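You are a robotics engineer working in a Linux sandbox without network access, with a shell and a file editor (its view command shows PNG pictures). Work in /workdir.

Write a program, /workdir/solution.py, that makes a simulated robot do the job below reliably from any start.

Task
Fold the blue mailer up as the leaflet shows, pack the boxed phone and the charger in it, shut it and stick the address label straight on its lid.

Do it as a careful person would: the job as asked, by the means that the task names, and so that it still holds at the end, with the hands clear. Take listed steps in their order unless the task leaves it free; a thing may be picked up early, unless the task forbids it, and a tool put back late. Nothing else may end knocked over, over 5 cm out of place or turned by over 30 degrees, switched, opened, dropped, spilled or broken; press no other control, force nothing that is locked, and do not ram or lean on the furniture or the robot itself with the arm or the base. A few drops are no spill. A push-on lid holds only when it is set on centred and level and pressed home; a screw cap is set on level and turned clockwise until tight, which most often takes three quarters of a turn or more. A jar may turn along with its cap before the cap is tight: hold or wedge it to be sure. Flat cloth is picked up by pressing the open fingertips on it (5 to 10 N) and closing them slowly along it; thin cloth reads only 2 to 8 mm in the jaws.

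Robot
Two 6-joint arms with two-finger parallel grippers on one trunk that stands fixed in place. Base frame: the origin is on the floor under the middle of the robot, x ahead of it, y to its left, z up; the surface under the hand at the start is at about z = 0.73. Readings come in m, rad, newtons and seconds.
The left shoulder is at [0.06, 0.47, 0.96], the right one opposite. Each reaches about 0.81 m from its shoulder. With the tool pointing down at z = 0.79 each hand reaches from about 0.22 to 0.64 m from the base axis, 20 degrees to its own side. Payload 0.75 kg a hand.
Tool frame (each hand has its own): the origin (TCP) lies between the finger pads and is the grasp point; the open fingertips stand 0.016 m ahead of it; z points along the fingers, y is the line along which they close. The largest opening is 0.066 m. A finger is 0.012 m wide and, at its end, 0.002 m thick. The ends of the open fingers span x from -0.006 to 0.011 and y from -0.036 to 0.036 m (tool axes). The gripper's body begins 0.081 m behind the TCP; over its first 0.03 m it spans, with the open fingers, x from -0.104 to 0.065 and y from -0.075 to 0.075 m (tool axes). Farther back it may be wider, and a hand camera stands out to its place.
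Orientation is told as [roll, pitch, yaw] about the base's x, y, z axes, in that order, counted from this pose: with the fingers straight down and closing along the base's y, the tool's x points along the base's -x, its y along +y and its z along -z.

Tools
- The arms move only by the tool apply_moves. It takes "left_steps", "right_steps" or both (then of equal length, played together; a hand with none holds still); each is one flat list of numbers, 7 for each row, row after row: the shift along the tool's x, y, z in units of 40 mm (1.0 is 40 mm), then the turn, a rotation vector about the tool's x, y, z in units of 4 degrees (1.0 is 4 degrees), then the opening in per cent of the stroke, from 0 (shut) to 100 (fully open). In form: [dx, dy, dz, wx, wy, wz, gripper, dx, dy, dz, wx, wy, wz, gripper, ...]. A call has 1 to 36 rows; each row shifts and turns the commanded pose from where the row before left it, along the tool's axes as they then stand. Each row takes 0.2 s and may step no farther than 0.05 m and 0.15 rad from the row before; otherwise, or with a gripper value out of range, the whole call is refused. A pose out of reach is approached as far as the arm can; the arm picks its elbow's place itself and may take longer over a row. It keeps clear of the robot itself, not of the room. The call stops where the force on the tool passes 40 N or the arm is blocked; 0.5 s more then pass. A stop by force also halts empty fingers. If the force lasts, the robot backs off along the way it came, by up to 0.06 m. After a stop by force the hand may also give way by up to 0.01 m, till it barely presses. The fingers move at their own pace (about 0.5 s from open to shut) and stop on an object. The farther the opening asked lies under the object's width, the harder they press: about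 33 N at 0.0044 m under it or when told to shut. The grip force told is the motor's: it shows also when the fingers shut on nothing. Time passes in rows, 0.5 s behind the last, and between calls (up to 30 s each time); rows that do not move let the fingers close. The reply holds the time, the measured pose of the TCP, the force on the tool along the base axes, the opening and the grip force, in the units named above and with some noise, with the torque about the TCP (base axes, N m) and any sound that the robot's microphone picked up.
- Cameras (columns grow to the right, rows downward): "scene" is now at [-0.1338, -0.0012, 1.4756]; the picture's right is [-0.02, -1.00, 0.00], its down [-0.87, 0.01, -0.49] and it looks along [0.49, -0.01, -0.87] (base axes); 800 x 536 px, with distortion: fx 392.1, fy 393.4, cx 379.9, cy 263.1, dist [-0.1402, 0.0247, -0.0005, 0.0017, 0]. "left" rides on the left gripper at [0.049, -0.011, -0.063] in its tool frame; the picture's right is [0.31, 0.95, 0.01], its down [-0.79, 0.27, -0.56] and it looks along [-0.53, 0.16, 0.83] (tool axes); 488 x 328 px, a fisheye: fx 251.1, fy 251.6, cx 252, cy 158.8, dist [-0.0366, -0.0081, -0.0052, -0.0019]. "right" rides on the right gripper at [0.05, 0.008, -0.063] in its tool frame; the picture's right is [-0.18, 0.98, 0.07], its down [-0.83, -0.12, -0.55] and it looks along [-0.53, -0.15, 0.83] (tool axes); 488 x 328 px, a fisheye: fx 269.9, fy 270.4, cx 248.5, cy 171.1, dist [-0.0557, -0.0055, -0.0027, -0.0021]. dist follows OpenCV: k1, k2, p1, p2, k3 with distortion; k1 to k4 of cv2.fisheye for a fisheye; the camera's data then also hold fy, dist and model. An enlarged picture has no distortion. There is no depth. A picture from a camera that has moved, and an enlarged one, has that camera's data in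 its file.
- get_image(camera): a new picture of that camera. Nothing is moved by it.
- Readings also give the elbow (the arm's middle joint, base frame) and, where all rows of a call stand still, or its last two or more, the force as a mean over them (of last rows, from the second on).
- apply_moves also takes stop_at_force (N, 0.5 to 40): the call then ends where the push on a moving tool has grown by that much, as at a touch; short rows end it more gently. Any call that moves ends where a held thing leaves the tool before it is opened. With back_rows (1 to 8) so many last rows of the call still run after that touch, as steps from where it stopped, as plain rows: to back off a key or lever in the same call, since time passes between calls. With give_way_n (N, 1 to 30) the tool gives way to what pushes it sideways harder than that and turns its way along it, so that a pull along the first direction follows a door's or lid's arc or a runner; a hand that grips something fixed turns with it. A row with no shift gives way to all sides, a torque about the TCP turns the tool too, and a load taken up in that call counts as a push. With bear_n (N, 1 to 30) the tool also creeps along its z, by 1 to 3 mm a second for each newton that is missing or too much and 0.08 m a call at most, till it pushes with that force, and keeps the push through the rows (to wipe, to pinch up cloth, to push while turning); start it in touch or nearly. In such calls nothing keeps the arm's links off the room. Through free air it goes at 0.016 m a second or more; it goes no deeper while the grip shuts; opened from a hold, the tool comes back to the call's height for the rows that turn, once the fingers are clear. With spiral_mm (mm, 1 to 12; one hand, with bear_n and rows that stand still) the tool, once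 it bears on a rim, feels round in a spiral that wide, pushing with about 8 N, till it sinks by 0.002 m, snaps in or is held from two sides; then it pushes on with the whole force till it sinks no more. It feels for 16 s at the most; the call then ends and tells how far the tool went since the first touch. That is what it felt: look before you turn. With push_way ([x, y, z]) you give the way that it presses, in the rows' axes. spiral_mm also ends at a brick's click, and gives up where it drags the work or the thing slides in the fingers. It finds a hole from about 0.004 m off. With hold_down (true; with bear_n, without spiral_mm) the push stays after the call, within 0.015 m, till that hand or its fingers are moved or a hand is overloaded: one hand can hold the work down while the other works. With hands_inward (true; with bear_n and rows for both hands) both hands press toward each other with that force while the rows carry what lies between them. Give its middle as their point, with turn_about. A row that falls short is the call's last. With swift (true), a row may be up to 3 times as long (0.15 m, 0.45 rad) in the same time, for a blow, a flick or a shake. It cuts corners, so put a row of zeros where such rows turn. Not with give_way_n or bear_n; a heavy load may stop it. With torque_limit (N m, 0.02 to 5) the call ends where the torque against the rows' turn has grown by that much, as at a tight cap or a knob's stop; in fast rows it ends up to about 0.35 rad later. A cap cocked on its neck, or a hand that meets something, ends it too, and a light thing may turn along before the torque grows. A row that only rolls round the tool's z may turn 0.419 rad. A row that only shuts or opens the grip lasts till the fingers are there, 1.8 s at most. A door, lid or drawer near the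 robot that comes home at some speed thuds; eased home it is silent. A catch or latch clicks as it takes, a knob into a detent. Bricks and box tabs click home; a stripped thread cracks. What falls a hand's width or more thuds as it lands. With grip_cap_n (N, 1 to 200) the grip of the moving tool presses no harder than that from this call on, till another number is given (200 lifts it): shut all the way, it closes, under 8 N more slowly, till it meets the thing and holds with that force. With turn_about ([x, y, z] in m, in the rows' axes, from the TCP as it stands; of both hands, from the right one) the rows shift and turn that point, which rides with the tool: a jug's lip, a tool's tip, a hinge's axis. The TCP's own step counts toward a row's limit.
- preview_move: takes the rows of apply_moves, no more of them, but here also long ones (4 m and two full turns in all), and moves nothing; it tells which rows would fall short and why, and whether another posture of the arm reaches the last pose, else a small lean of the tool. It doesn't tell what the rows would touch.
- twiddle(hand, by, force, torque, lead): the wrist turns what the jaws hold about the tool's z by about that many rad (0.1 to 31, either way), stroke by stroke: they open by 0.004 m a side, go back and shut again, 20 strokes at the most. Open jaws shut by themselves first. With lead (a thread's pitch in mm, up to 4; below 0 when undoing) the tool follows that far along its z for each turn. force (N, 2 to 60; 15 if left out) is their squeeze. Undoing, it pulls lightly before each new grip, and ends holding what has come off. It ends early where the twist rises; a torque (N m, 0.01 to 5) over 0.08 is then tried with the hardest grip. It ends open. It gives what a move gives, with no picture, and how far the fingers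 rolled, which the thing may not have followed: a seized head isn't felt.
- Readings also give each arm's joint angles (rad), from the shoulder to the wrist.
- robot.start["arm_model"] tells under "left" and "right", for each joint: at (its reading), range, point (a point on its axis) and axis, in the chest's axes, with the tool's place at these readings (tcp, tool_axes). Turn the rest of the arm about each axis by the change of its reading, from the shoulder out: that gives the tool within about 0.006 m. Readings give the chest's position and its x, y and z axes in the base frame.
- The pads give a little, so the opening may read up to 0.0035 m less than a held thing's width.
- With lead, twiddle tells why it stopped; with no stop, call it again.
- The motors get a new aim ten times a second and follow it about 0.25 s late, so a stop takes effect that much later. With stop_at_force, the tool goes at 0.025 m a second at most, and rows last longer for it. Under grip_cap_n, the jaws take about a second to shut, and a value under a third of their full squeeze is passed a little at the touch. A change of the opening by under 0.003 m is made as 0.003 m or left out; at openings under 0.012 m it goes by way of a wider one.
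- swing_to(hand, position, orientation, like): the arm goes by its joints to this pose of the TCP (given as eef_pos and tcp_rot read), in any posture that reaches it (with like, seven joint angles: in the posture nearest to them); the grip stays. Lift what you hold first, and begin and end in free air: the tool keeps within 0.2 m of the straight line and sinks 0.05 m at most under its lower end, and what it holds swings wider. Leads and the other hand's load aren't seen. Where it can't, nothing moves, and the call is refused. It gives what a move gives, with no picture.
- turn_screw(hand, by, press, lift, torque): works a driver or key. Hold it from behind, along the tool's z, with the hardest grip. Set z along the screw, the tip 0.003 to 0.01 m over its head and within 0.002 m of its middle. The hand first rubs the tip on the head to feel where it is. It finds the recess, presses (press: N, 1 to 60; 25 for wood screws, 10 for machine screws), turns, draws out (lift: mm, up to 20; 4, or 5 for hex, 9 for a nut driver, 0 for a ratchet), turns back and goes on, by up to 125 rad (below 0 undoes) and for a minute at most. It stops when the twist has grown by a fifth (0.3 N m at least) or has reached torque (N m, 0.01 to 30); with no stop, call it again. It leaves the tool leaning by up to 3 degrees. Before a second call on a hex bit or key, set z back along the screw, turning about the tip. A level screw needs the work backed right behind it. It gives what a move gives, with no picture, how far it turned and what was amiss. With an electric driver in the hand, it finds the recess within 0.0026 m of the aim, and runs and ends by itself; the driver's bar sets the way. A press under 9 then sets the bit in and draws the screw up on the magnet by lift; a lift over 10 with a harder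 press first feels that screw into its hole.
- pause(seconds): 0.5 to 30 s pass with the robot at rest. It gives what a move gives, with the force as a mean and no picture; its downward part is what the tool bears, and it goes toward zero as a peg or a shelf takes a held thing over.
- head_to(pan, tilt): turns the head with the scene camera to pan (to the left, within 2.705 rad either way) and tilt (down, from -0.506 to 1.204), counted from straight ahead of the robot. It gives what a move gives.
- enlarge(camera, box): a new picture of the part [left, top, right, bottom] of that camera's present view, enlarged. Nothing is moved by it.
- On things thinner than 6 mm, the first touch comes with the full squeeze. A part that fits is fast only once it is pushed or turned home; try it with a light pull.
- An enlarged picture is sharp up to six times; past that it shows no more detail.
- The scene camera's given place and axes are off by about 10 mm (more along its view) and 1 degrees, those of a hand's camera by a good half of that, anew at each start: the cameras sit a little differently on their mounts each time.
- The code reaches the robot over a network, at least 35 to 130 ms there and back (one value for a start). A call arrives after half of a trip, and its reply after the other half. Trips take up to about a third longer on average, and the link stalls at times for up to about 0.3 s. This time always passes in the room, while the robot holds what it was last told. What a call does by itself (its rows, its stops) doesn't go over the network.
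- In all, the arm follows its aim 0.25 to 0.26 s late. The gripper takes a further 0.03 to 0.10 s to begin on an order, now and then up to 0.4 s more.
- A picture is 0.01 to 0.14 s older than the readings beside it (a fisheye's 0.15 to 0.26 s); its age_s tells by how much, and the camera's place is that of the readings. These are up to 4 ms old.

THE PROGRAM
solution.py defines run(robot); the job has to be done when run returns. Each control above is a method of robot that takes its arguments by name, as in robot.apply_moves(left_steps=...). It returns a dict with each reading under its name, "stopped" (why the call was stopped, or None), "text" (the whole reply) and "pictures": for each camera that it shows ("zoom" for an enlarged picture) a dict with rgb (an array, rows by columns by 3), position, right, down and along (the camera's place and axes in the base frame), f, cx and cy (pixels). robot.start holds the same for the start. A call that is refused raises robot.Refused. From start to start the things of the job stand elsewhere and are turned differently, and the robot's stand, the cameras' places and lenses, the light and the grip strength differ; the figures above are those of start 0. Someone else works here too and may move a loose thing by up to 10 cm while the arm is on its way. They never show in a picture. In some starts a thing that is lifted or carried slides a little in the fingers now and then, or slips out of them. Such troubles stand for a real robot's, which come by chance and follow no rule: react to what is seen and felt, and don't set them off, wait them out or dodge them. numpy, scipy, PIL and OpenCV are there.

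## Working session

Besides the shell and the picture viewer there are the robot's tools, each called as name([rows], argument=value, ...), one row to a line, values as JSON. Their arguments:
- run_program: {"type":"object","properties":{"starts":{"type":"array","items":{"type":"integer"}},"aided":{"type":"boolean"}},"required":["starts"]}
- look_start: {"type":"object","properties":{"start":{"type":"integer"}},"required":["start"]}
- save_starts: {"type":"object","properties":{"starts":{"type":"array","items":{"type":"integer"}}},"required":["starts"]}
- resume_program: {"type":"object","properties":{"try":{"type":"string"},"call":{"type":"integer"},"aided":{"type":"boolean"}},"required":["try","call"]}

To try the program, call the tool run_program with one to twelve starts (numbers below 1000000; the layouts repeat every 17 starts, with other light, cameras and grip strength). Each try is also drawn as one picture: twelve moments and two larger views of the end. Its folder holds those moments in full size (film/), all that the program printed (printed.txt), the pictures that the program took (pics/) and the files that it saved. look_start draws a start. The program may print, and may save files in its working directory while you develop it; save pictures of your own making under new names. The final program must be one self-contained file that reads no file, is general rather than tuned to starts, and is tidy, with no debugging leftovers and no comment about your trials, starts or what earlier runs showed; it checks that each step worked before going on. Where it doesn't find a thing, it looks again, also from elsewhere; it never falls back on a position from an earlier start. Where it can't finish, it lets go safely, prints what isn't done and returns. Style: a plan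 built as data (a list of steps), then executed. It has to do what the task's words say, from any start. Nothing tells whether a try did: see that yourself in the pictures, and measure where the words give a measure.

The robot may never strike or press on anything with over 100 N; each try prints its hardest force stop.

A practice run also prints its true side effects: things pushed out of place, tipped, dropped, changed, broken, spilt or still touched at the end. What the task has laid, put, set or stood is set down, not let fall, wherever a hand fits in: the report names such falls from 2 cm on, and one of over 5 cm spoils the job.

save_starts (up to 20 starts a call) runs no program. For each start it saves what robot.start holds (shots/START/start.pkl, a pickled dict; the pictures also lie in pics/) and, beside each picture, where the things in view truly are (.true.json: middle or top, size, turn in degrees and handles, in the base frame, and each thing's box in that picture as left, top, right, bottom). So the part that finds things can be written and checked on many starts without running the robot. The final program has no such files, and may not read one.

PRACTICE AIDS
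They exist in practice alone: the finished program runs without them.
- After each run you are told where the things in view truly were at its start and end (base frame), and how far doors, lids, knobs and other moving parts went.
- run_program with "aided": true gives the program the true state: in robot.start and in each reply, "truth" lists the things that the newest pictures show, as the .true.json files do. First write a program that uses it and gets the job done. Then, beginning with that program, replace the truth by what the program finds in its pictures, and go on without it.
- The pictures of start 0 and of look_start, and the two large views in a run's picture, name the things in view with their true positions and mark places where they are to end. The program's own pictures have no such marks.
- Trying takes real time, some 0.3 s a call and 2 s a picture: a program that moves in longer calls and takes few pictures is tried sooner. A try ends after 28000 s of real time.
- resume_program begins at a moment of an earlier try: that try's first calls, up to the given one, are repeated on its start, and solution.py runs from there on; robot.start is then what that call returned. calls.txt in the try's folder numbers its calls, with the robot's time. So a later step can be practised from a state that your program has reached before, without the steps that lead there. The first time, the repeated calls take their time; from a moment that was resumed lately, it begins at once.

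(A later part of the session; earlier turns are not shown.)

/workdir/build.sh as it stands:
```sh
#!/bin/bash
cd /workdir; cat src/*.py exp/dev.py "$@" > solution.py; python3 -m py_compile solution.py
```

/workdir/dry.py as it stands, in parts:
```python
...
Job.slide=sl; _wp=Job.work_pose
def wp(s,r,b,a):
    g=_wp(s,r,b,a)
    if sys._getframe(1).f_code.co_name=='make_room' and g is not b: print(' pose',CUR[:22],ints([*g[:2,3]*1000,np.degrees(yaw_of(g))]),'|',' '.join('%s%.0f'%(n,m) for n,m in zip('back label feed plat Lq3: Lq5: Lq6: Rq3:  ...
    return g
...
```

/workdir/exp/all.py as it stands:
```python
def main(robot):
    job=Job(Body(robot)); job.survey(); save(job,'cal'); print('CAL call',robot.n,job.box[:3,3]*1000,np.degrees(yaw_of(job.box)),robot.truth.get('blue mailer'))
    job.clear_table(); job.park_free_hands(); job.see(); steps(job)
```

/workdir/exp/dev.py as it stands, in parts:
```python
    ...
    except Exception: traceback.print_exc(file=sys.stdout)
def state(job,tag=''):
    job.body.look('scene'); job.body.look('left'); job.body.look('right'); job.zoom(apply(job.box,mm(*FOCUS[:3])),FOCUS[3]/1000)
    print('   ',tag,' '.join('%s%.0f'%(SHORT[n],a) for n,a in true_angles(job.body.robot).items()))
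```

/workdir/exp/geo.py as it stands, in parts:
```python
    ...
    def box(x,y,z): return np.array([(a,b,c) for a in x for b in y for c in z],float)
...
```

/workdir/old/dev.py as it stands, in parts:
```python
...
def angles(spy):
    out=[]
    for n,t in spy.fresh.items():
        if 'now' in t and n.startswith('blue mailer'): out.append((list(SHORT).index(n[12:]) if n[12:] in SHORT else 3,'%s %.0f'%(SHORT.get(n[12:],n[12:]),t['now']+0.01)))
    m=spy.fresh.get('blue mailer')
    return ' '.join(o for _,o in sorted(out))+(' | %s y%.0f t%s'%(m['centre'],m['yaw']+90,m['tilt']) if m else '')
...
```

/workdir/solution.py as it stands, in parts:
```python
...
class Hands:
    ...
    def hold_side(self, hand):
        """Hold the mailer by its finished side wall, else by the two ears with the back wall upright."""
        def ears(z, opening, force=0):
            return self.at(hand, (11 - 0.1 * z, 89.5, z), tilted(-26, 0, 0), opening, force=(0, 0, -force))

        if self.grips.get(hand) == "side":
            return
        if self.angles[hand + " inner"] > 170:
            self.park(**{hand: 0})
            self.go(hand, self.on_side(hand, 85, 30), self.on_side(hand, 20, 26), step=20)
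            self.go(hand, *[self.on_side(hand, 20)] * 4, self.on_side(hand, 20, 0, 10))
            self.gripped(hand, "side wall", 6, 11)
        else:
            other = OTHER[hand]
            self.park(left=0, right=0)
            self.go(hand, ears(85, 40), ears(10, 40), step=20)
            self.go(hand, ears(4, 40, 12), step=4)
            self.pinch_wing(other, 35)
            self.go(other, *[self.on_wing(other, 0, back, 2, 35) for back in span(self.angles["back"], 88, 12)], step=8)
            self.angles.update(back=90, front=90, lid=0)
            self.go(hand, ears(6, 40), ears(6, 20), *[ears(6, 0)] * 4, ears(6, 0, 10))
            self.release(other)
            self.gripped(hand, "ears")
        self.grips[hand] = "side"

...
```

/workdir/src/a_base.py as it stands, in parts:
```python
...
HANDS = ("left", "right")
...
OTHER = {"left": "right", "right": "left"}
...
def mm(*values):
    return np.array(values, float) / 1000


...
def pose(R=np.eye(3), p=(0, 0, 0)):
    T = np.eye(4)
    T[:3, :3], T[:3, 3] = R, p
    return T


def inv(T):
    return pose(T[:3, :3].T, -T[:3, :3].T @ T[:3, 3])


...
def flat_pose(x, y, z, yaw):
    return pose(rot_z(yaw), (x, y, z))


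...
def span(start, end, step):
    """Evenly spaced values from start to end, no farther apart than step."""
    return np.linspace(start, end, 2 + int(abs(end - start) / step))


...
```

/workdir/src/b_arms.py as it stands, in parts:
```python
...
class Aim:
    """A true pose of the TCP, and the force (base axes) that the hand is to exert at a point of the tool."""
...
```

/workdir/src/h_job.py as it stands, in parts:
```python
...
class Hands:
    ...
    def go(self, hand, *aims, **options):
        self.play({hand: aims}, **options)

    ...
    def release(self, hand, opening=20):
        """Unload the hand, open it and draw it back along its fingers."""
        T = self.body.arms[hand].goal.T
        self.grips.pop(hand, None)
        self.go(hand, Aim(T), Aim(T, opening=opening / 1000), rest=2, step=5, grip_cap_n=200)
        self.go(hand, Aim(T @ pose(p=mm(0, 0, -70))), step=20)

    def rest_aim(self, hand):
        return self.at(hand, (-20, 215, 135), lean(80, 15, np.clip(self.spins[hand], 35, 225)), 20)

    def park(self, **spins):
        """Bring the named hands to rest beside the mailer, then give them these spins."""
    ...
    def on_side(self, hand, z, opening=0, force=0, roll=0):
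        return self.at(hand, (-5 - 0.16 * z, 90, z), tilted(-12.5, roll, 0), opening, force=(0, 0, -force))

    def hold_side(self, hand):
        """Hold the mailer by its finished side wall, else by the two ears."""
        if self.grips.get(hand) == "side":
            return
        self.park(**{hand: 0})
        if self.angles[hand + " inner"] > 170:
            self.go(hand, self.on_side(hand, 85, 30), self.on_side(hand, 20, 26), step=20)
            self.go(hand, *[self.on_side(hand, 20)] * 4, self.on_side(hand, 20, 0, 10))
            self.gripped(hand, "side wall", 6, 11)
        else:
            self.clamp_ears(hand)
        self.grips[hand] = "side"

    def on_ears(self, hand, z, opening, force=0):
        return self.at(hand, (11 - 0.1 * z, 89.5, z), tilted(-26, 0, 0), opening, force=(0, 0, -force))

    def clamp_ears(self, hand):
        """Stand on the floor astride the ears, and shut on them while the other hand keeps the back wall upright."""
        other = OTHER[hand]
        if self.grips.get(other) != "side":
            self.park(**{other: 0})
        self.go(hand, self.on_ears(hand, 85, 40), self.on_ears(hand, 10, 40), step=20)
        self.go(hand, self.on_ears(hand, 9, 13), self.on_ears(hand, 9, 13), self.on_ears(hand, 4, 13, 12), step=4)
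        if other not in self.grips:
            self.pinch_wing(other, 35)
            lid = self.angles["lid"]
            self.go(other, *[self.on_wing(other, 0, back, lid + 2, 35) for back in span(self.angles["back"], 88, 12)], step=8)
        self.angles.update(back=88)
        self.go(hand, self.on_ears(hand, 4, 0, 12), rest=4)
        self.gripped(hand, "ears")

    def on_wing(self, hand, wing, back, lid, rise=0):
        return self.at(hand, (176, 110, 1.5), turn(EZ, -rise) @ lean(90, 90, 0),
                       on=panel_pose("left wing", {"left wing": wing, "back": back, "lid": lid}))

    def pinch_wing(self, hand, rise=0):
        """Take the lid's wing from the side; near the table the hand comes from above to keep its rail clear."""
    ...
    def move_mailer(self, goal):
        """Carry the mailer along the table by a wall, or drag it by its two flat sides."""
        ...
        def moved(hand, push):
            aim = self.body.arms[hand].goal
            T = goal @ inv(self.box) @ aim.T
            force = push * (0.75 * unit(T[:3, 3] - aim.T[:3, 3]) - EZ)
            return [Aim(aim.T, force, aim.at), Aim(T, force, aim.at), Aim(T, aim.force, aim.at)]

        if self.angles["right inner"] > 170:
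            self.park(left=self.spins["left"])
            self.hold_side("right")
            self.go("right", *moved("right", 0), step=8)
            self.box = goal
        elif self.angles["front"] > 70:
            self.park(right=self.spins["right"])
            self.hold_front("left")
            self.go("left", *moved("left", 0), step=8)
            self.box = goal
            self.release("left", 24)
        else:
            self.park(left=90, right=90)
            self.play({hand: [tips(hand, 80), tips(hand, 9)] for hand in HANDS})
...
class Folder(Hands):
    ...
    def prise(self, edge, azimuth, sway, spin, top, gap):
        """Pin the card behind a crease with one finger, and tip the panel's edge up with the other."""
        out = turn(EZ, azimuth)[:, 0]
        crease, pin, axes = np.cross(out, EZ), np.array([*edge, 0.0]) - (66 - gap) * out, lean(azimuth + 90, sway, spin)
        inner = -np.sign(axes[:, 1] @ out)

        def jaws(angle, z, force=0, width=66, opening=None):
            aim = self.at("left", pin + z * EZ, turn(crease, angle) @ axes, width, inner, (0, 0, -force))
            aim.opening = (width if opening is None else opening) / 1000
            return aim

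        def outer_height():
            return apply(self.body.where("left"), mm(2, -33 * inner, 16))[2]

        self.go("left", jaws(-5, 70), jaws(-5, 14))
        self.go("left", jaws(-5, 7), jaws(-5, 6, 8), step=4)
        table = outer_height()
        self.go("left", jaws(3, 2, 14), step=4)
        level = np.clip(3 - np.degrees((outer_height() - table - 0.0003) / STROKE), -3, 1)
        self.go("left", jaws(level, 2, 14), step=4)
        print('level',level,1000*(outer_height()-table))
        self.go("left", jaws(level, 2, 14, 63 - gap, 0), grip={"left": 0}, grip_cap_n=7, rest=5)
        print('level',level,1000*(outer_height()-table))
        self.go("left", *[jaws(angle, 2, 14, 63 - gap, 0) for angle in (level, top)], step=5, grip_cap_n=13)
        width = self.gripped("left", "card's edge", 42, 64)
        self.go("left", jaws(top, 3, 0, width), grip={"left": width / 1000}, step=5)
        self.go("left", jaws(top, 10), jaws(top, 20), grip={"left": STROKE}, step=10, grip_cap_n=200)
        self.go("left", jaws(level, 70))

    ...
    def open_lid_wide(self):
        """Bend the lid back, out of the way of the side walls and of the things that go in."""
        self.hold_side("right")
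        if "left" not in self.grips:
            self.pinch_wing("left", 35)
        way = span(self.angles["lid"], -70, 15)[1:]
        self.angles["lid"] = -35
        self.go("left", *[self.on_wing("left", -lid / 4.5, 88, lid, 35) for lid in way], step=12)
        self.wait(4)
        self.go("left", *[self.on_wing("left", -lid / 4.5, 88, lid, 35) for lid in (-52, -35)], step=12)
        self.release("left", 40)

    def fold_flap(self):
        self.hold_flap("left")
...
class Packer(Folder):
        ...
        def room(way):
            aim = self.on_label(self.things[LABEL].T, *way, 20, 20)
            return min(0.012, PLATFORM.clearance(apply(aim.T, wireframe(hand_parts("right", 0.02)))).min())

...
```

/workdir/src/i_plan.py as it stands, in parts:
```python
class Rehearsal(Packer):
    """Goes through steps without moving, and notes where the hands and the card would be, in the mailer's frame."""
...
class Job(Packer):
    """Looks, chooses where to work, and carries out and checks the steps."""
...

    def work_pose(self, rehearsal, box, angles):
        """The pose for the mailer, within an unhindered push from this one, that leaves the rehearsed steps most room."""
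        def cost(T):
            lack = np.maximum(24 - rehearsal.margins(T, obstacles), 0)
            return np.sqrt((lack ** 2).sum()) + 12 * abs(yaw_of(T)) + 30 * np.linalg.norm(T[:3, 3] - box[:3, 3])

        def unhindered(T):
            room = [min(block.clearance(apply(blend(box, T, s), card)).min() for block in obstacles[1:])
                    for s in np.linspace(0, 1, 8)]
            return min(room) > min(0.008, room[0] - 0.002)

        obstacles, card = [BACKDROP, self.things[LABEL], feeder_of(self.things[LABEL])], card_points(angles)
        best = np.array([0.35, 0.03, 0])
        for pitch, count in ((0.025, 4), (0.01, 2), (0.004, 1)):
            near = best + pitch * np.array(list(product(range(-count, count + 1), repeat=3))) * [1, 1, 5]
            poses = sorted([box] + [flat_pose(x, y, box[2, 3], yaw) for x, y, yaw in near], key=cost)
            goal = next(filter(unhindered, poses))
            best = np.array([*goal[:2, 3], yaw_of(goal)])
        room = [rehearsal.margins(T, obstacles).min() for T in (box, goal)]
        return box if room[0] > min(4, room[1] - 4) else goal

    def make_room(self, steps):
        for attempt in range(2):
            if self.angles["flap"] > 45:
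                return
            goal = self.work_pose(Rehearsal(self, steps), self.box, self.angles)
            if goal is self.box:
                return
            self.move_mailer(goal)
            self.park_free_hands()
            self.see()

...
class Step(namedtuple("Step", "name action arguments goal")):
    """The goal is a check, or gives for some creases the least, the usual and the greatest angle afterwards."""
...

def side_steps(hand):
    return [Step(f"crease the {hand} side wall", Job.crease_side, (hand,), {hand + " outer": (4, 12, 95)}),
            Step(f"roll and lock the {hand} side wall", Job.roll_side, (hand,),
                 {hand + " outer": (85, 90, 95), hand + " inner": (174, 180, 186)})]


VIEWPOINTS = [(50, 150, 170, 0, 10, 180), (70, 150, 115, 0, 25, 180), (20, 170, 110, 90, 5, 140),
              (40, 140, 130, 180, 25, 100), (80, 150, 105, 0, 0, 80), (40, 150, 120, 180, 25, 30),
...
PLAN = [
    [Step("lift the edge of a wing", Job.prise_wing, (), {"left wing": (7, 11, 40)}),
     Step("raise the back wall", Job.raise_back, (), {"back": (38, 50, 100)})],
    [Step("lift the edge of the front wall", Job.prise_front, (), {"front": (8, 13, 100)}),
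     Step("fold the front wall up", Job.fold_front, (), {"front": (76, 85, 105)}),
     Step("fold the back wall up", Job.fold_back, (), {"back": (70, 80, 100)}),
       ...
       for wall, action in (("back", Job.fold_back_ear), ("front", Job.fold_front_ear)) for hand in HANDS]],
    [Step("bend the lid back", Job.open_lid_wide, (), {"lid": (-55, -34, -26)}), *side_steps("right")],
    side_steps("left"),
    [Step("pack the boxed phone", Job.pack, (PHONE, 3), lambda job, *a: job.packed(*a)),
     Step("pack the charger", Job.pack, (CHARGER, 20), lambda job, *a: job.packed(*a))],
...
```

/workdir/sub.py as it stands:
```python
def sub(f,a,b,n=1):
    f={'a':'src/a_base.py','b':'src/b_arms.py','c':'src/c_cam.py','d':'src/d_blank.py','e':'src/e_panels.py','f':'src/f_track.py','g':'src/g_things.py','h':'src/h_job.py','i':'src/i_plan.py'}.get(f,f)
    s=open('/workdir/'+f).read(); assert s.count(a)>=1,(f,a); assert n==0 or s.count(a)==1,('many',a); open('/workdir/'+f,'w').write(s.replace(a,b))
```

```bash
cd /workdir && cat > /tmp/e.py <<'EOF'
from sub import sub
sub('i','''        self.box, self.angles = flat_pose(0.34, 0, job.box[2, 3], 0), dict(job.angles)
''','''        self.box, self.angles, self.grips = flat_pose(0.34, 0, job.box[2, 3], 0), dict(job.angles), dict(job.grips)
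''')
sub('i','''            arm.goal, arm.adrift = self.rest_aim(hand), False
            self.go(hand, arm.goal)
        self.move_mailer(self.box @ pose(p=mm(0, 1, 0)))
''','''            holding = Aim(self.box @ inv(job.box) @ arm.goal.T)
            arm.goal, arm.adrift = holding if hand in self.grips else self.rest_aim(hand), False
            self.go(hand, arm.goal)
        if not self.grips:
            self.move_mailer(self.box @ pose(p=mm(0, 1, 0)))
''')
sub('h','''            self.go(hand, *[self.on_side(hand, 16, 0, 20, roll) for roll in (-10, -10, -10, 0)], step=3)
            if caught:
                break
''','''            self.go(hand, *[self.on_side(hand, 16, 0, 20, roll) for roll in (-10, -10, -10, 0)], step=3)
            if type(self) is Job: state(self)
            if caught:
                break
''')
EOF
cat > ed <<'EOF'
#!/bin/bash
cd /workdir; (echo "from sub import sub"; cat) | python3 -
EOF
chmod +x ed; ./ed < /tmp/e.py; (python3 dry.py 8 5 3 & python3 dry.py 9 10 11; wait); ./build.sh exp/truth.py exp/all.py
```

```text
START 8 [0.338, 0.002, 0.728] 7.0
level 1.0 0.0
level 1.0 0.0
level 1.0 0.0
level 1.0 0.0
 slide charger 520 267 -> 520 288
level 1.0 0.0
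level 1.0 0.0
 pose lift the edge of a win 310 1 1 | 
level 1.0 0.0
level 1.0 0.0
level -1.259378782192199 0.30169561783477405
level -1.259378782192199 0.38960976350110865
level 1.0 0.0
level 1.0 0.0
 pose lift the edge of the f 375 30 1 | 
level 1.0 0.0
level 1.0 0.0
level -1.259378782164152 0.3016956178533148
level -1.259378782164152 0.3731258612055255
 pose bend the lid back 380 60 11 | plat12
START 9 [0.308, 0.054, 0.722] 1.0
level 1.0 0.0
level 1.0 0.0
level 1.0 0.0
level 1.0 0.0
 slide charger 467 295 -> 500 360
 slide boxed phone 594 256 -> 573 256
 slide charger 500 360 -> 500 396
 slide boxed phone 573 256 -> 573 292
level 1.0 0.0
level 1.0 0.0
level -1.2593787821919102 0.3016956178348851
level -1.2593787821919102 0.3896097635017748
level 1.0 0.0
level 1.0 0.0
 pose lift the edge of the f 365 31 -2 | plat9
level 1.0 0.0
level 1.0 0.0
level -1.2593787821644415 0.30169561785309273
level -1.2593787821644415 0.3731258612055255
 pose bend the lid back 366 34 9 | plat2
 pose crease the right side  390 39 0 | 
 pose crease the right side  371 51 -6 | Traceback (most recent call last):
  File "/workdir/dry.py", line 85, in <module>
    job.carry_out(s,rest)
    ~~~~~~~~~~~~~^^^^^^^^
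  File "/workdir/src/i_plan.py", line 214, in carry_out
    step.action(self, *step.arguments)
    ~~~~~~~~~~~^^^^^^^^^^^^^^^^^^^^^^^
  File "/workdir/src/h_job.py", line 398, in roll_side
    if type(self) is Job: state(self)
                          ~~~~~^^^^^^
  File "<string>", line 102, in state
  File "/workdir/src/b_arms.py", line 184, in look
    view = View(self.robot.get_image(camera=camera)["pictures"][camera])
                ^^^^^^^^^^^^^^^^^^^^
AttributeError: 'Dry' object has no attribute 'get_image'
Traceback (most recent call last):
  File "/workdir/dry.py", line 85, in <module>
    job.carry_out(s,rest)
    ~~~~~~~~~~~~~^^^^^^^^
  File "/workdir/src/i_plan.py", line 214, in carry_out
    step.action(self, *step.arguments)
    ~~~~~~~~~~~^^^^^^^^^^^^^^^^^^^^^^^
  File "/workdir/src/h_job.py", line 398, in roll_side
    if type(self) is Job: state(self)
                          ~~~~~^^^^^^
  File "<string>", line 102, in state
  File "/workdir/src/b_arms.py", line 184, in look
    view = View(self.robot.get_image(camera=camera)["pictures"][camera])
                ^^^^^^^^^^^^^^^^^^^^
AttributeError: 'Dry' object has no attribute 'get_image'
```

```bash
cd /workdir && ./ed <<'EOF'
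sub('h',"print('level',","dbg(self,'level',",0)
sub('h',"if type(self) is Job: state(self)","state(self)")
sub('exp/dev.py',"def state(job,tag=''):\n","def dbg(job,*a):\n    if type(job) is Job and type(job.body.robot) is Spy: print('   ',*a)\ndef state(job,tag=''):\n    if type(job) is not Job or type(job.body.robot) is not Spy: return\n")
sub('i','''        return box if room[0] > min(4, room[1] - 4) else goal''','''        return box if room[0] > min(enough, room[1] - 4) else goal''')
sub('i','def work_pose(self, rehearsal, box, angles):','def work_pose(self, rehearsal, box, angles, enough=6):')
sub('i','''    def make_room(self, steps):
        for attempt in range(2):
            if self.angles["flap"] > 45:
                return
            goal = self.work_pose(Rehearsal(self, steps), self.box, self.angles)
''','''    def make_room(self, steps):
        """Move the mailer to a good place for a whole stage, or again when it has drifted into a tight one."""
        for enough in (6 if steps in PLAN else -1, 1):
            if self.angles["flap"] > 45:
                return
            goal = self.work_pose(Rehearsal(self, steps), self.box, self.angles, enough)
''')
sub('dry.py','''def wp(s,r,b,a):
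    g=_wp(s,r,b,a)''','''def wp(s,r,b,*a):
    g=_wp(s,r,b,*a)''')
EOF
(python3 dry.py 8 5 3 > /tmp/a & python3 dry.py 9 10 11 > /tmp/b; wait); cat /tmp/a /tmp/b | grep -v slide; ./build.sh exp/truth.py exp/all.py
```

```text
START 8 [0.338, 0.002, 0.728] 7.0
 pose lift the edge of a win 310 1 1 | 
 pose lift the edge of the f 375 30 1 | 
 pose bend the lid back 380 60 11 | plat12
 pose crease the left side w 380 -21 0 | 
 pose fold the tuck flap 354 86 0 | 
 t 959 cpu 39
START 5 [0.294, 0.073, 0.732] -33.0
 pose lift the edge of a win 310 30 1 | 
 pose lift the edge of the f 379 120 2 | label13 feed4 Lq5:8 Rq3:10
 pose bend the lid back 350 120 4 | back5 plat-1
 pose crease the right side  379 95 -8 | label13 Lq5:12
 pose crease the right side  360 114 -3 | feed3
 pose crease the left side w 390 -14 5 | 
 pose fold the tuck flap 356 116 1 | back11 feed6 Rq5:13
 t 1054 cpu 41
START 3 [0.335, 0.025, 0.737] -10.0
 pose lift the edge of a win 306 24 1 | 
 pose lift the edge of the f 381 31 3 | 
 pose bend the lid back 390 90 14 | 
 pose crease the left side w 380 -21 0 | 
 pose fold the tuck flap 354 51 0 | 
  peel<lay_label:576 r plat 2(rrail)
 t 958 cpu 38
START 9 [0.308, 0.054, 0.722] 1.0
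 pose lift the edge of the f 365 31 -2 | plat9
 pose bend the lid back 366 34 9 | plat2
 pose crease the left side w 375 -60 -10 | 
  release<park:54 l plat 1(ld405)
 pose pack the boxed phone 365 -9 0 | 
 pose fold the tuck flap 350 -26 0 | 
 t 990 cpu 40
START 10 [0.269, 0.019, 0.732] -7.0
 pose lift the edge of a win 304 59 5 | 
 pose lift the edge of the f 379 115 3 | feed2 Lq5:9 Rq3:12
  release<fold_back:54 l boxed phone 3(ld405)
 pose bend the lid back 410 99 19 | label10 feed2 Rq3:10 Rq6:9
 pose crease the left side w 375 -14 -1 | 
 pose fold the tuck flap 356 120 0 | feed10 Rq5:10
 t 981 cpu 40
START 11 [0.313, 0.065, 0.732] -12.0
 pose lift the edge of a win 310 30 1 | 
 pose lift the edge of the f 381 109 3 | Lq5:11
 pose bend the lid back 386 86 13 | feed3
 pose crease the left side w 386 -26 0 | 
 pose pack the boxed phone 365 -9 0 | 
 pose fold the tuck flap 356 91 0 | feed11
 t 984 cpu 40
```

```bash
cd /workdir && ./ed <<'EOF'
sub('i','''        self.box, self.angles, self.grips = flat_pose(0.34, 0, job.box[2, 3], 0), dict(job.angles), dict(job.grips)
''','''        self.box, self.angles = flat_pose(0.34, 0, job.box[2, 3], 0), dict(job.angles)
''')
sub('i','''            holding = Aim(self.box @ inv(job.box) @ arm.goal.T)
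            arm.goal, arm.adrift = holding if hand in self.grips else self.rest_aim(hand), False
            self.go(hand, arm.goal)
        if not self.grips:
            self.move_mailer(self.box @ pose(p=mm(0, 1, 0)))
''','''            arm.goal, arm.adrift = self.rest_aim(hand), False
            self.go(hand, arm.goal)
        self.move_mailer(self.box @ pose(p=mm(0, 1, 0)))
''')
sub('i',''', {"lid": (-55, -34, -26)}), *side_steps("right")],
    side_steps("left"),
''',''', {"lid": (-55, -34, -26)})],
    *[[Step(f"crease the {hand} side wall", Job.crease_side, (hand,), {hand + " outer": (4, 12, 95)}),
       Step(f"roll and lock the {hand} side wall", Job.roll_side, (hand,),
            {hand + " outer": (85, 90, 95), hand + " inner": (174, 180, 186)})] for hand in HANDS[::-1]],
''')
s=open('src/i_plan.py').read(); a=s.index('def side_steps'); b=s.index('VIEWPOINTS = ['); open('src/i_plan.py','w').write(s[:a]+s[b:])
s=open('src/h_job.py').read()
a=s.index('        if self.grips.get(other) != "side":'); b=s.index('        self.angles.update(back=88)')
s=s[:a]+'''        self.park(left=0, right=0)
        self.go(hand, self.on_ears(hand, 85, 40), self.on_ears(hand, 10, 40), step=20)
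        self.go(hand, self.on_ears(hand, 9, 13), self.on_ears(hand, 9, 13), self.on_ears(hand, 4, 13, 12), step=4)
        self.pinch_wing(other, 35)
        self.go(other, *[self.on_wing(other, -lid / 4.5, back, lid + 2, 35) for back in span(self.angles["back"], 88, 12)],
                step=8)
'''+s[b:]
open('src/h_job.py','w').write(s)
sub('h','''upright."""
        other = OTHER[hand]
''','''upright."""
        other, lid = OTHER[hand], self.angles["lid"]
''')
sub('h','''        self.park(**{hand: 0})
        if self.angles[hand + " inner"] > 170:
''','''        if self.angles[hand + " inner"] > 170:
            self.park(**{hand: 0})
''')
sub('h','''        self.angles["lid"] = -35
''','''        self.angles.update(back=80, lid=-35)
''')
sub('h','''for lid in (-52, -35)], step=12)
        self.release("left", 40)
''','''for lid in (-52, -35)], step=12)
        self.release("left", 40)
        self.release("right")
''')
sub('h','''        self.hold_side("right")
        if "left" not in self.grips:
            self.pinch_wing("left", 35)
''','''        self.clamp_ears("right")
''')
EOF
(python3 dry.py 8 5 3 > /tmp/a & python3 dry.py 9 10 11 > /tmp/b; wait); cat /tmp/a /tmp/b | grep -v "slide\|lift the"; ./build.sh exp/truth.py exp/all.py
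```

```text
START 8 [0.338, 0.002, 0.728] 7.0
 pose bend the lid back 375 30 13 | 
 pose crease the right side  375 55 -7 | back14
 pose crease the left side w 381 -21 0 | 
 pose fold the tuck flap 354 86 0 | 
 t 1007 cpu 42
START 5 [0.294, 0.073, 0.732] -33.0
 pose bend the lid back 389 90 14 | 
 pose crease the right side  355 104 -4 | label12 feed11 plat10
 pose crease the left side w 384 -14 3 | 
 pose fold the tuck flap 356 116 1 | back11 feed6 Rq5:13
 t 1030 cpu 41
START 3 [0.335, 0.025, 0.737] -10.0
 pose bend the lid back 369 30 11 | 
 pose crease the right side  359 96 -4 | 
 pose crease the left side w 371 -20 0 | 
 pose fold the tuck flap 354 51 0 | 
  peel<lay_label:573 r plat 2(rrail)
 t 1007 cpu 40
START 9 [0.308, 0.054, 0.722] 1.0
 pose bend the lid back 369 56 10 | 
 pose crease the right side  371 59 -6 | back13
 pose crease the left side w 365 -64 -4 | 
 pose pack the boxed phone 365 -9 0 | 
 pose fold the tuck flap 350 -26 0 | 
 t 1038 cpu 43
START 10 [0.269, 0.019, 0.732] -7.0
  release<fold_back:54 l boxed phone 3(ld405)
 pose bend the lid back 395 89 16 | 
 pose crease the right side  359 115 -4 | feed12 Lq5:13 Rq3:13
 pose crease the left side w 369 -14 -1 | 
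 pose fold the tuck flap 356 120 0 | feed10 Rq5:10
 t 1029 cpu 41
START 11 [0.313, 0.065, 0.732] -12.0
 pose bend the lid back 389 59 14 | 
 pose crease the right side  359 100 -4 | feed11
 pose crease the left side w 375 -20 0 | 
 pose fold the tuck flap 356 91 0 | feed11
 t 1031 cpu 41
```

```bash
cd /workdir && ./build.sh exp/truth.py exp/all.py && ls -dt runs/* | head -3 && grep -n "def clamp_ears" -A16 src/h_job.py && grep -n "def open_lid_wide" -A13 src/h_job.py
```

```text
runs/058_start5
runs/057_start8
runs/056_start8
112:    def clamp_ears(self, hand):
113-        """Stand on the floor astride the ears, and shut on them while the other hand keeps the back wall upright."""
114-        other, lid = OTHER[hand], self.angles["lid"]
115-        self.park(left=0, right=0)
116-        self.go(hand, self.on_ears(hand, 85, 40), self.on_ears(hand, 10, 40), step=20)
117-        self.go(hand, self.on_ears(hand, 9, 13), self.on_ears(hand, 9, 13), self.on_ears(hand, 4, 13, 12), step=4)
118-        self.pinch_wing(other, 35)
119-        self.go(other, *[self.on_wing(other, -lid / 4.5, back, lid + 2, 35) for back in span(self.angles["back"], 88, 12)],
120-                step=8)
121-        self.angles.update(back=88)
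122-        self.go(hand, self.on_ears(hand, 4, 0, 12), rest=4)
123-        self.gripped(hand, "ears")
124-
125-    def on_wing(self, hand, wing, back, lid, rise=0):
126-        return self.at(hand, (176, 110, 1.5), turn(EZ, -rise) @ lean(90, 90, 0),
127-                       on=panel_pose("left wing", {"left wing": wing, "back": back, "lid": lid}))
128-
401:    def open_lid_wide(self):
402-        """Bend the lid back, out of the way of the side walls and of the things that go in."""
403-        self.clamp_ears("right")
404-        way = span(self.angles["lid"], -70, 15)[1:]
405-        self.angles.update(back=80, lid=-35)
406-        self.go("left", *[self.on_wing("left", -lid / 4.5, 88, lid, 35) for lid in way], step=12)
407-        self.wait(4)
408-        self.go("left", *[self.on_wing("left", -lid / 4.5, 88, lid, 35) for lid in (-52, -35)], step=12)
409-        self.release("left", 40)
410-        self.release("right")
411-
412-    def fold_flap(self):
413-        self.hold_flap("left")
414-        self.bend("left", 0, self.angles["flap"], 6)
```

```bash
cd /workdir && ./ed <<'EOF'
sub('h','''        self.clamp_ears("right")
        way''','''        self.clamp_ears("right")
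        self.go("right", self.on_ears("right", 4, 0, 19))
        way''')
EOF
./build.sh exp/truth.py exp/all.py
```

```text
(no output)
```

run_program(starts=[5,8,13,14], aided=true)

```text
start 5: the program ran to its end; ended at 284 s after 127 calls; force stops 0; side effects: none; picture: runs/059_start5/film.png
truly, at the start (base frame, m): blue mailer middle [0.294, 0.073, 0.732], turned -123.0 degrees; boxed phone middle [0.418, 0.439, 0.739], turned -101.0 degrees; blue mailer inside top [0.297, 0.071, 0.734], turned -123.0 degrees; charger middle [0.267, 0.32, 0.739], turned 128.0 degrees; address label middle [0.428, -0.215, 0.806], turned -114.0 degrees; blue mailer right outer wall middle [0.227, -0.031, 0.732], turned to -0.0 degrees (shut 90.0, open 0.0); blue mailer right back ear middle [0.3, -0.065, 0.732], turned to 0.0 degrees (shut 90.0, open 0.0); blue mailer back wall middle [0.362, 0.029, 0.732], turned to -0.0 degrees (shut 90.0, open 0.0); blue mailer right wall top middle [0.21, -0.059, 0.732], turned to -0.0 degrees (shut 90.0, open 0.0); blue mailer right front ear middle [0.166, 0.021, 0.732], turned to -0.0 degrees (shut 90.0, open 0.0); blue mailer right inner wall middle [0.192, -0.086, 0.732], turned to -0.0 degrees (shut 90.0, open 0.0); blue mailer front wall middle [0.226, 0.116, 0.732], turned to 0.0 degrees (shut 90.0, open 0.0); blue mailer right lid wing middle [0.373, -0.101, 0.732], turned to 0.0 degrees (shut 90.0, open 0.0); blue mailer lid middle [0.429, -0.014, 0.732], turned to -0.0 degrees (shut 90.0, open 0.0); blue mailer left back ear middle [0.421, 0.124, 0.732], turned to 0.0 degrees (shut 90.0, open 0.0); blue mailer left inner wall middle [0.395, 0.231, 0.732], turned to -0.0 degrees (shut 90.0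, open 0.0)
truly, at the end (base frame, m): blue mailer middle [0.312, 0.054, 0.732], turned -97.0 degrees; boxed phone middle [0.504, 0.439, 0.739], turned -100.0 degrees; blue mailer inside top [0.316, 0.054, 0.734], turned -97.0 degrees; charger middle [0.3, 0.413, 0.739], turned 128.0 degrees; address label middle [0.428, -0.215, 0.806], turned -114.0 degrees; blue mailer left inner wall middle [0.335, 0.24, 0.732], turned to -0.0 degrees (shut 90.0, open 0.0); blue mailer right inner wall middle [0.288, -0.132, 0.732], turned to -0.0 degrees (shut 90.0, open 0.0); blue mailer left wall top middle [0.331, 0.209, 0.732], turned to 0.2 degrees (shut 90.0, open 0.0); blue mailer right wall top middle [0.292, -0.101, 0.732], turned to 0.4 degrees (shut 90.0, open 0.0); blue mailer left outer wall middle [0.327, 0.176, 0.732], turned to 0.0 degrees (shut 90.0, open 0.0); blue mailer right outer wall middle [0.296, -0.068, 0.732], turned to 0.0 degrees (shut 90.0, open 0.0); blue mailer left front ear middle [0.247, 0.175, 0.732], turned to 0.0 degrees (shut 90.0, open 0.0); blue mailer right front ear middle [0.219, -0.048, 0.732], turned to 0.0 degrees (shut 90.0, open 0.0); blue mailer left back ear middle [0.404, 0.156, 0.732], turned to 0.1 degrees (shut 90.0, open 0.0); blue mailer right back ear middle [0.377, -0.067, 0.732], turned to 0.0 degrees (shut 90.0, open 0.0); label feeder middle [0.469, -0.233, 0.768], turned -114.0 degrees
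truly, parts that move: blue mailer right outer wall turns from 90 (shut) to 0 (open) degrees: -0 at the start, -0.1 to -0 on the way, 0 at the end; blue mailer right back ear turns from 90 (shut) to 0 (open) degrees: 0 at the start, 0 to 0 on the way, 0 at the end; blue mailer back wall turns from 90 (shut) to 0 (open) degrees: -0 at the start, -0 to -0 on the way, 0 at the end; blue mailer right wall top turns from 90 (shut) to 0 (open) degrees: -0 at the start, -0 to 0.5 on the way, 0.4 at the end; blue mailer right front ear turns from 90 (shut) to 0 (open) degrees: -0 at the start, -0 to -0 on the way, 0 at the end; blue mailer right inner wall turns from 90 (shut) to 0 (open) degrees: -0 at the start, -0 to -0 on the way, -0 at the end; blue mailer front wall turns from 90 (shut) to 0 (open) degrees: 0 at the start, 0 to 0.1 on the way, 0.1 at the end; blue mailer right lid wing turns from 90 (shut) to 0 (open) degrees: 0 at the start, 0 to 0 on the way, 0 at the end

start 8: the program ran to its end; ended at 1095 s after 438 calls; force stops 0; side effects: none; picture: runs/059_start8/film.png
truly, at the start (base frame, m): blue mailer middle [0.338, 0.002, 0.728], turned -83.0 degrees; boxed phone middle [0.522, 0.42, 0.735], turned -39.0 degrees; blue mailer inside top [0.342, 0.002, 0.73], turned -83.0 degrees; charger middle [0.52, 0.267, 0.736], turned -76.0 degrees; address label middle [0.505, -0.302, 0.802], turned -90.0 degrees; blue mailer left inner wall middle [0.315, 0.188, 0.728], turned to -0.0 degrees (shut 90.0, open 0.0); blue mailer left wall top middle [0.319, 0.156, 0.728], turned to -0.0 degrees (shut 90.0, open 0.0); blue mailer left outer wall middle [0.323, 0.124, 0.728], turned to -0.0 degrees (shut 90.0, open 0.0); blue mailer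 left back ear middle [0.403, 0.123, 0.728], turned to 0.0 degrees (shut 90.0, open 0.0); blue mailer left lid wing middle [0.484, 0.124, 0.728], turned to 0.0 degrees (shut 90.0, open 0.0); blue mailer left front ear middle [0.245, 0.103, 0.728], turned to -0.0 degrees (shut 90.0, open 0.0); blue mailer back wall middle [0.418, 0.012, 0.728], turned to -0.0 degrees (shut 90.0, open 0.0); blue mailer right front ear middle [0.273, -0.12, 0.728], turned to -0.0 degrees (shut 90.0, open 0.0); blue mailer front wall middle [0.258, -0.008, 0.728], turned to 0.0 degrees (shut 90.0, open 0.0); blue mailer right outer wall middle [0.353, -0.12, 0.728], turned to -0.0 degrees (shut 90.0, open 0.0); blue mailer lid middle [0.497, 0.021, 0.728], turned to -0.0 degrees (shut 90.0, open 0.0)
truly, at the end (base frame, m): blue mailer middle [0.359, 0.064, 0.728], turned -93.0 degrees; boxed phone middle [0.359, 0.063, 0.738], turned -93.0 degrees; blue mailer inside top [0.363, 0.064, 0.73], turned -93.0 degrees; charger middle [0.359, 0.065, 0.756], turned -92.0 degrees; address label middle [0.36, 0.046, 0.787], turned -91.0 degrees; blue mailer right wall top middle [0.355, -0.026, 0.788], turned to 84.7 degrees (shut 90.0, open 0.0); blue mailer left wall top middle [0.363, 0.154, 0.788], turned to 88.1 degrees (shut 90.0, open 0.0); blue mailer right outer wall middle [0.355, -0.03, 0.758], turned to 89.5 degrees (shut 90.0, open 0.0); blue mailer left outer wall middle [0.363, 0.157, 0.758], turned to 89.5 degrees (shut 90.0, open 0.0); blue mailer right front ear middle [0.326, -0.025, 0.757], turned to 89.5 degrees (shut 90.0, open 0.0); blue mailer left front ear middle [0.334, 0.155, 0.757], turned to 89.4 degrees (shut 90.0, open 0.0); blue mailer right inner wall middle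 [0.355, -0.023, 0.759], turned to 94.6 degrees (shut 90.0, open 0.0); blue mailer right lid wing middle [0.356, -0.018, 0.764], turned to 89.2 degrees (shut 90.0, open 0.0); blue mailer left inner wall middle [0.363, 0.15, 0.759], turned to 91.2 degrees (shut 90.0, open 0.0); blue mailer left lid wing middle [0.364, 0.145, 0.764], turned to 91.3 degrees (shut 90.0, open 0.0); blue mailer lid middle [0.359, 0.064, 0.785], turned to 91.3 degrees (shut 90.0, open 0.0)
truly, parts that move: blue mailer left inner wall turns from 90 (shut) to 0 (open) degrees: -0 at the start, -0.3 to 110.4 on the way, 91.2 at the end; blue mailer left wall top turns from 90 (shut) to 0 (open) degrees: -0 at the start, -0.2 to 94.4 on the way, 88.1 at the end; blue mailer left outer wall turns from 90 (shut) to 0 (open) degrees: -0 at the start, -0.3 to 90.4 on the way, 89.5 at the end; blue mailer left back ear turns from 90 (shut) to 0 (open) degrees: 0 at the start, -7.2 to 161.7 on the way, 89.5 at the end; blue mailer left lid wing turns from 90 (shut) to 0 (open) degrees: 0 at the start, -16.5 to 157.9 on the way, 91.3 at the end; blue mailer left front ear turns from 90 (shut) to 0 (open) degrees: -0 at the start, -16.2 to 170.5 on the way, 89.4 at the end; blue mailer back wall turns from 90 (shut) to 0 (open) degrees: -0 at the start, -0 to 110.3 on the way, 91.2 at the end; blue mailer right front ear turns from 90 (shut) to 0 (open) degrees: -0 at the start, -16.2 to 167 on the way, 89.5 at the end

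start 13: the program ran to its end; ended at 1015 s after 414 calls; force stops 1, the hardest at 40 N; side effects: none; picture: runs/059_start13/film.png
truly, at the start (base frame, m): blue mailer middle [0.332, -0.087, 0.721], turned -96.0 degrees; boxed phone middle [0.537, 0.073, 0.728], turned 178.0 degrees; blue mailer inside top [0.336, -0.087, 0.723], turned -96.0 degrees; charger middle [0.268, 0.262, 0.729], turned -77.0 degrees; address label middle [0.458, -0.444, 0.795], turned -106.0 degrees; blue mailer left inner wall middle [0.352, 0.1, 0.721], turned to -0.0 degrees (shut 90.0, open 0.0); blue mailer left wall top middle [0.348, 0.068, 0.721], turned to -0.0 degrees (shut 90.0, open 0.0); blue mailer left back ear middle [0.423, 0.017, 0.721], turned to 0.0 degrees (shut 90.0, open 0.0); blue mailer left outer wall middle [0.345, 0.036, 0.721], turned to -0.0 degrees (shut 90.0, open 0.0); blue mailer left lid wing middle [0.503, -0.001, 0.721], turned to 0.0 degrees (shut 90.0, open 0.0); blue mailer left front ear middle [0.265, 0.033, 0.721], turned to -0.0 degrees (shut 90.0, open 0.0); blue mailer right back ear middle [0.4, -0.207, 0.721], turned to 0.0 degrees (shut 90.0, open 0.0); blue mailer right inner wall middle [0.313, -0.274, 0.721], turned to -0.0 degrees (shut 90.0, open 0.0); blue mailer right wall top middle [0.316, -0.242, 0.721], turned to -0.0 degrees (shut 90.0, open 0.0); blue mailer right outer wall middle [0.32, -0.209, 0.721], turned to -0.0 degrees (shut 90.0, open 0.0); blue mailer back wall middle [0.413, -0.095, 0.721], turned to -0.0 degrees (shut 90.0, open 0.0)
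truly, at the end (base frame, m): blue mailer middle [0.382, -0.005, 0.721], turned -84.0 degrees; boxed phone middle [0.403, 0.231, 0.728], turned 152.0 degrees; blue mailer inside top [0.386, -0.005, 0.723], turned -84.0 degrees; charger middle [0.299, 0.324, 0.729], turned -77.0 degrees; address label middle [0.458, -0.444, 0.795], turned -106.0 degrees; blue mailer right lid wing middle [0.47, -0.098, 0.825], turned to 20.1 degrees (shut 90.0, open 0.0); blue mailer right wall top middle [0.392, -0.095, 0.781], turned to 82.3 degrees (shut 90.0, open 0.0); blue mailer left wall top middle [0.372, 0.085, 0.781], turned to 81.9 degrees (shut 90.0, open 0.0); blue mailer left lid wing middle [0.452, 0.107, 0.821], turned to 2.1 degrees (shut 90.0, open 0.0); blue mailer right outer wall middle [0.392, -0.098, 0.751], turned to 89.6 degrees (shut 90.0, open 0.0); blue mailer left outer wall middle [0.371, 0.088, 0.751], turned to 89.6 degrees (shut 90.0, open 0.0); blue mailer right front ear middle [0.363, -0.098, 0.75], turned to 89.4 degrees (shut 90.0, open 0.0); blue mailer left front ear middle [0.342, 0.081, 0.75], turned to 89.4 degrees (shut 90.0, open 0.0); blue mailer right inner wall middle [0.392, -0.091, 0.753], turned to 97.0 degrees (shut 90.0, open 0.0); blue mailer left inner wall middle [0.372, 0.081, 0.753], turned to 97.4 degrees (shut 90.0, open 0.0); blue mailer left back ear middle [0.401, 0.088, 0.75], turned to 89.4 degrees (shut 90.0, open 0.0)
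truly, parts that move: blue mailer left inner wall turns from 90 (shut) to 0 (open) degrees: -0 at the start, -0 to 110.8 on the way, 97.4 at the end; blue mailer left wall top turns from 90 (shut) to 0 (open) degrees: -0 at the start, -0 to 82.3 on the way, 81.9 at the end; blue mailer left back ear turns from 90 (shut) to 0 (open) degrees: 0 at the start, -6.6 to 163.6 on the way, 89.4 at the end; blue mailer left outer wall turns from 90 (shut) to 0 (open) degrees: -0 at the start, -0.6 to 90.4 on the way, 89.6 at the end; blue mailer left lid wing turns from 90 (shut) to 0 (open) degrees: 0 at the start, -15.5 to 38.9 on the way, 2.1 at the end; blue mailer left front ear turns from 90 (shut) to 0 (open) degrees: -0 at the start, -24.8 to 171.6 on the way, 89.4 at the end; blue mailer right back ear turns from 90 (shut) to 0 (open) degrees: 0 at the start, -1.3 to 172 on the way, 89.4 at the end; blue mailer right inner wall turns from 90 (shut) to 0 (open) degrees: -0 at the start, -0 to 111.5 on the way, 97 at the end

start 14: the program ran to its end; ended at 932 s after 339 calls; force stops 4, the hardest at 48 N; side effects: none; picture: runs/059_start14/film.png
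truly, at the start (base frame, m): blue mailer middle [0.358, 0.063, 0.735], turned -126.0 degrees; boxed phone middle [0.635, 0.186, 0.742], turned -1.0 degrees; blue mailer inside top [0.361, 0.06, 0.737], turned -126.0 degrees; charger middle [0.524, 0.381, 0.742], turned 104.0 degrees; address label middle [0.478, -0.389, 0.809], turned -79.0 degrees; blue mailer front wall middle [0.293, 0.11, 0.735], turned to 0.0 degrees (shut 90.0, open 0.0); blue mailer right outer wall middle [0.285, -0.037, 0.735], turned to -0.0 degrees (shut 90.0, open 0.0); blue mailer left front ear middle [0.36, 0.201, 0.735], turned to -0.0 degrees (shut 90.0, open 0.0); blue mailer right wall top middle [0.266, -0.063, 0.735], turned to -0.0 degrees (shut 90.0, open 0.0); blue mailer right inner wall middle [0.247, -0.089, 0.735], turned to -0.0 degrees (shut 90.0, open 0.0); blue mailer right back ear middle [0.356, -0.075, 0.735], turned to 0.0 degrees (shut 90.0, open 0.0); blue mailer right front ear middle [0.227, 0.019, 0.735], turned to -0.0 degrees (shut 90.0, open 0.0); blue mailer left outer wall middle [0.43, 0.162, 0.735], turned to -0.0 degrees (shut 90.0, open 0.0); blue mailer left wall top middle [0.45, 0.189, 0.735], turned to -0.0 degrees (shut 90.0, open 0.0); blue mailer left inner wall middle [0.469, 0.215, 0.735], turned to -0.0 degrees (shut 90.0, open 0.0); blue mailer back wall middle [0.423, 0.015, 0.735], turned to -0.0 degrees (shut 90.0, open 0.0)
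truly, at the end (base frame, m): blue mailer middle [0.377, 0.042, 0.735], turned -106.0 degrees; boxed phone middle [0.579, 0.278, 0.742], turned -1.0 degrees; blue mailer inside top [0.381, 0.041, 0.737], turned -106.0 degrees; charger middle [0.524, 0.381, 0.742], turned 104.0 degrees; address label middle [0.478, -0.389, 0.809], turned -79.0 degrees; blue mailer right wall top middle [0.341, -0.081, 0.786], turned to 50.1 degrees (shut 90.0, open 0.0); blue mailer right inner wall middle [0.347, -0.062, 0.811], turned to 28.2 degrees (shut 90.0, open 0.0); blue mailer left inner wall middle [0.43, 0.223, 0.736], turned to -0.0 degrees (shut 90.0, open 0.0); blue mailer left wall top middle [0.421, 0.192, 0.736], turned to 0.1 degrees (shut 90.0, open 0.0); blue mailer left front ear middle [0.369, 0.138, 0.767], turned to 90.2 degrees (shut 90.0, open 0.0); blue mailer left lid wing middle [0.503, 0.112, 0.83], turned to 18.1 degrees (shut 90.0, open 0.0); blue mailer left outer wall middle [0.412, 0.16, 0.735], turned to 0.1 degrees (shut 90.0, open 0.0); blue mailer right outer wall middle [0.346, -0.065, 0.759], turned to 52.5 degrees (shut 90.0, open 0.0); blue mailer left back ear middle [0.438, 0.118, 0.769], turned to 91.3 degrees (shut 90.0, open 0.0); blue mailer right lid wing middle [0.447, -0.086, 0.828], turned to 7.8 degrees (shut 90.0, open 0.0); blue mailer right back ear middle [0.388, -0.056, 0.768], turned to 84.6 degrees (shut 90.0, open 0.0)
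truly, parts that move: blue mailer front wall turns from 90 (shut) to 0 (open) degrees: 0 at the start, 0 to 131.7 on the way, 78.3 at the end; blue mailer right outer wall turns from 90 (shut) to 0 (open) degrees: -0 at the start, -0 to 92.1 on the way, 52.5 at the end; blue mailer left front ear turns from 90 (shut) to 0 (open) degrees: -0 at the start, -0 to 166.9 on the way, 90.2 at the end; blue mailer right wall top turns from 90 (shut) to 0 (open) degrees: -0 at the start, -0 to 89 on the way, 50.1 at the end; blue mailer right inner wall turns from 90 (shut) to 0 (open) degrees: -0 at the start, -0 to 37.4 on the way, 28.2 at the end; blue mailer right back ear turns from 90 (shut) to 0 (open) degrees: 0 at the start, -1.2 to 144.7 on the way, 84.6 at the end; blue mailer right front ear turns from 90 (shut) to 0 (open) degrees: -0 at the start, -0 to 172 on the way, 101.3 at the end; blue mailer left outer wall turns from 90 (shut) to 0 (open) degrees: -0 at the start, -0 to 1.6 on the way, 0.1 at the end
```

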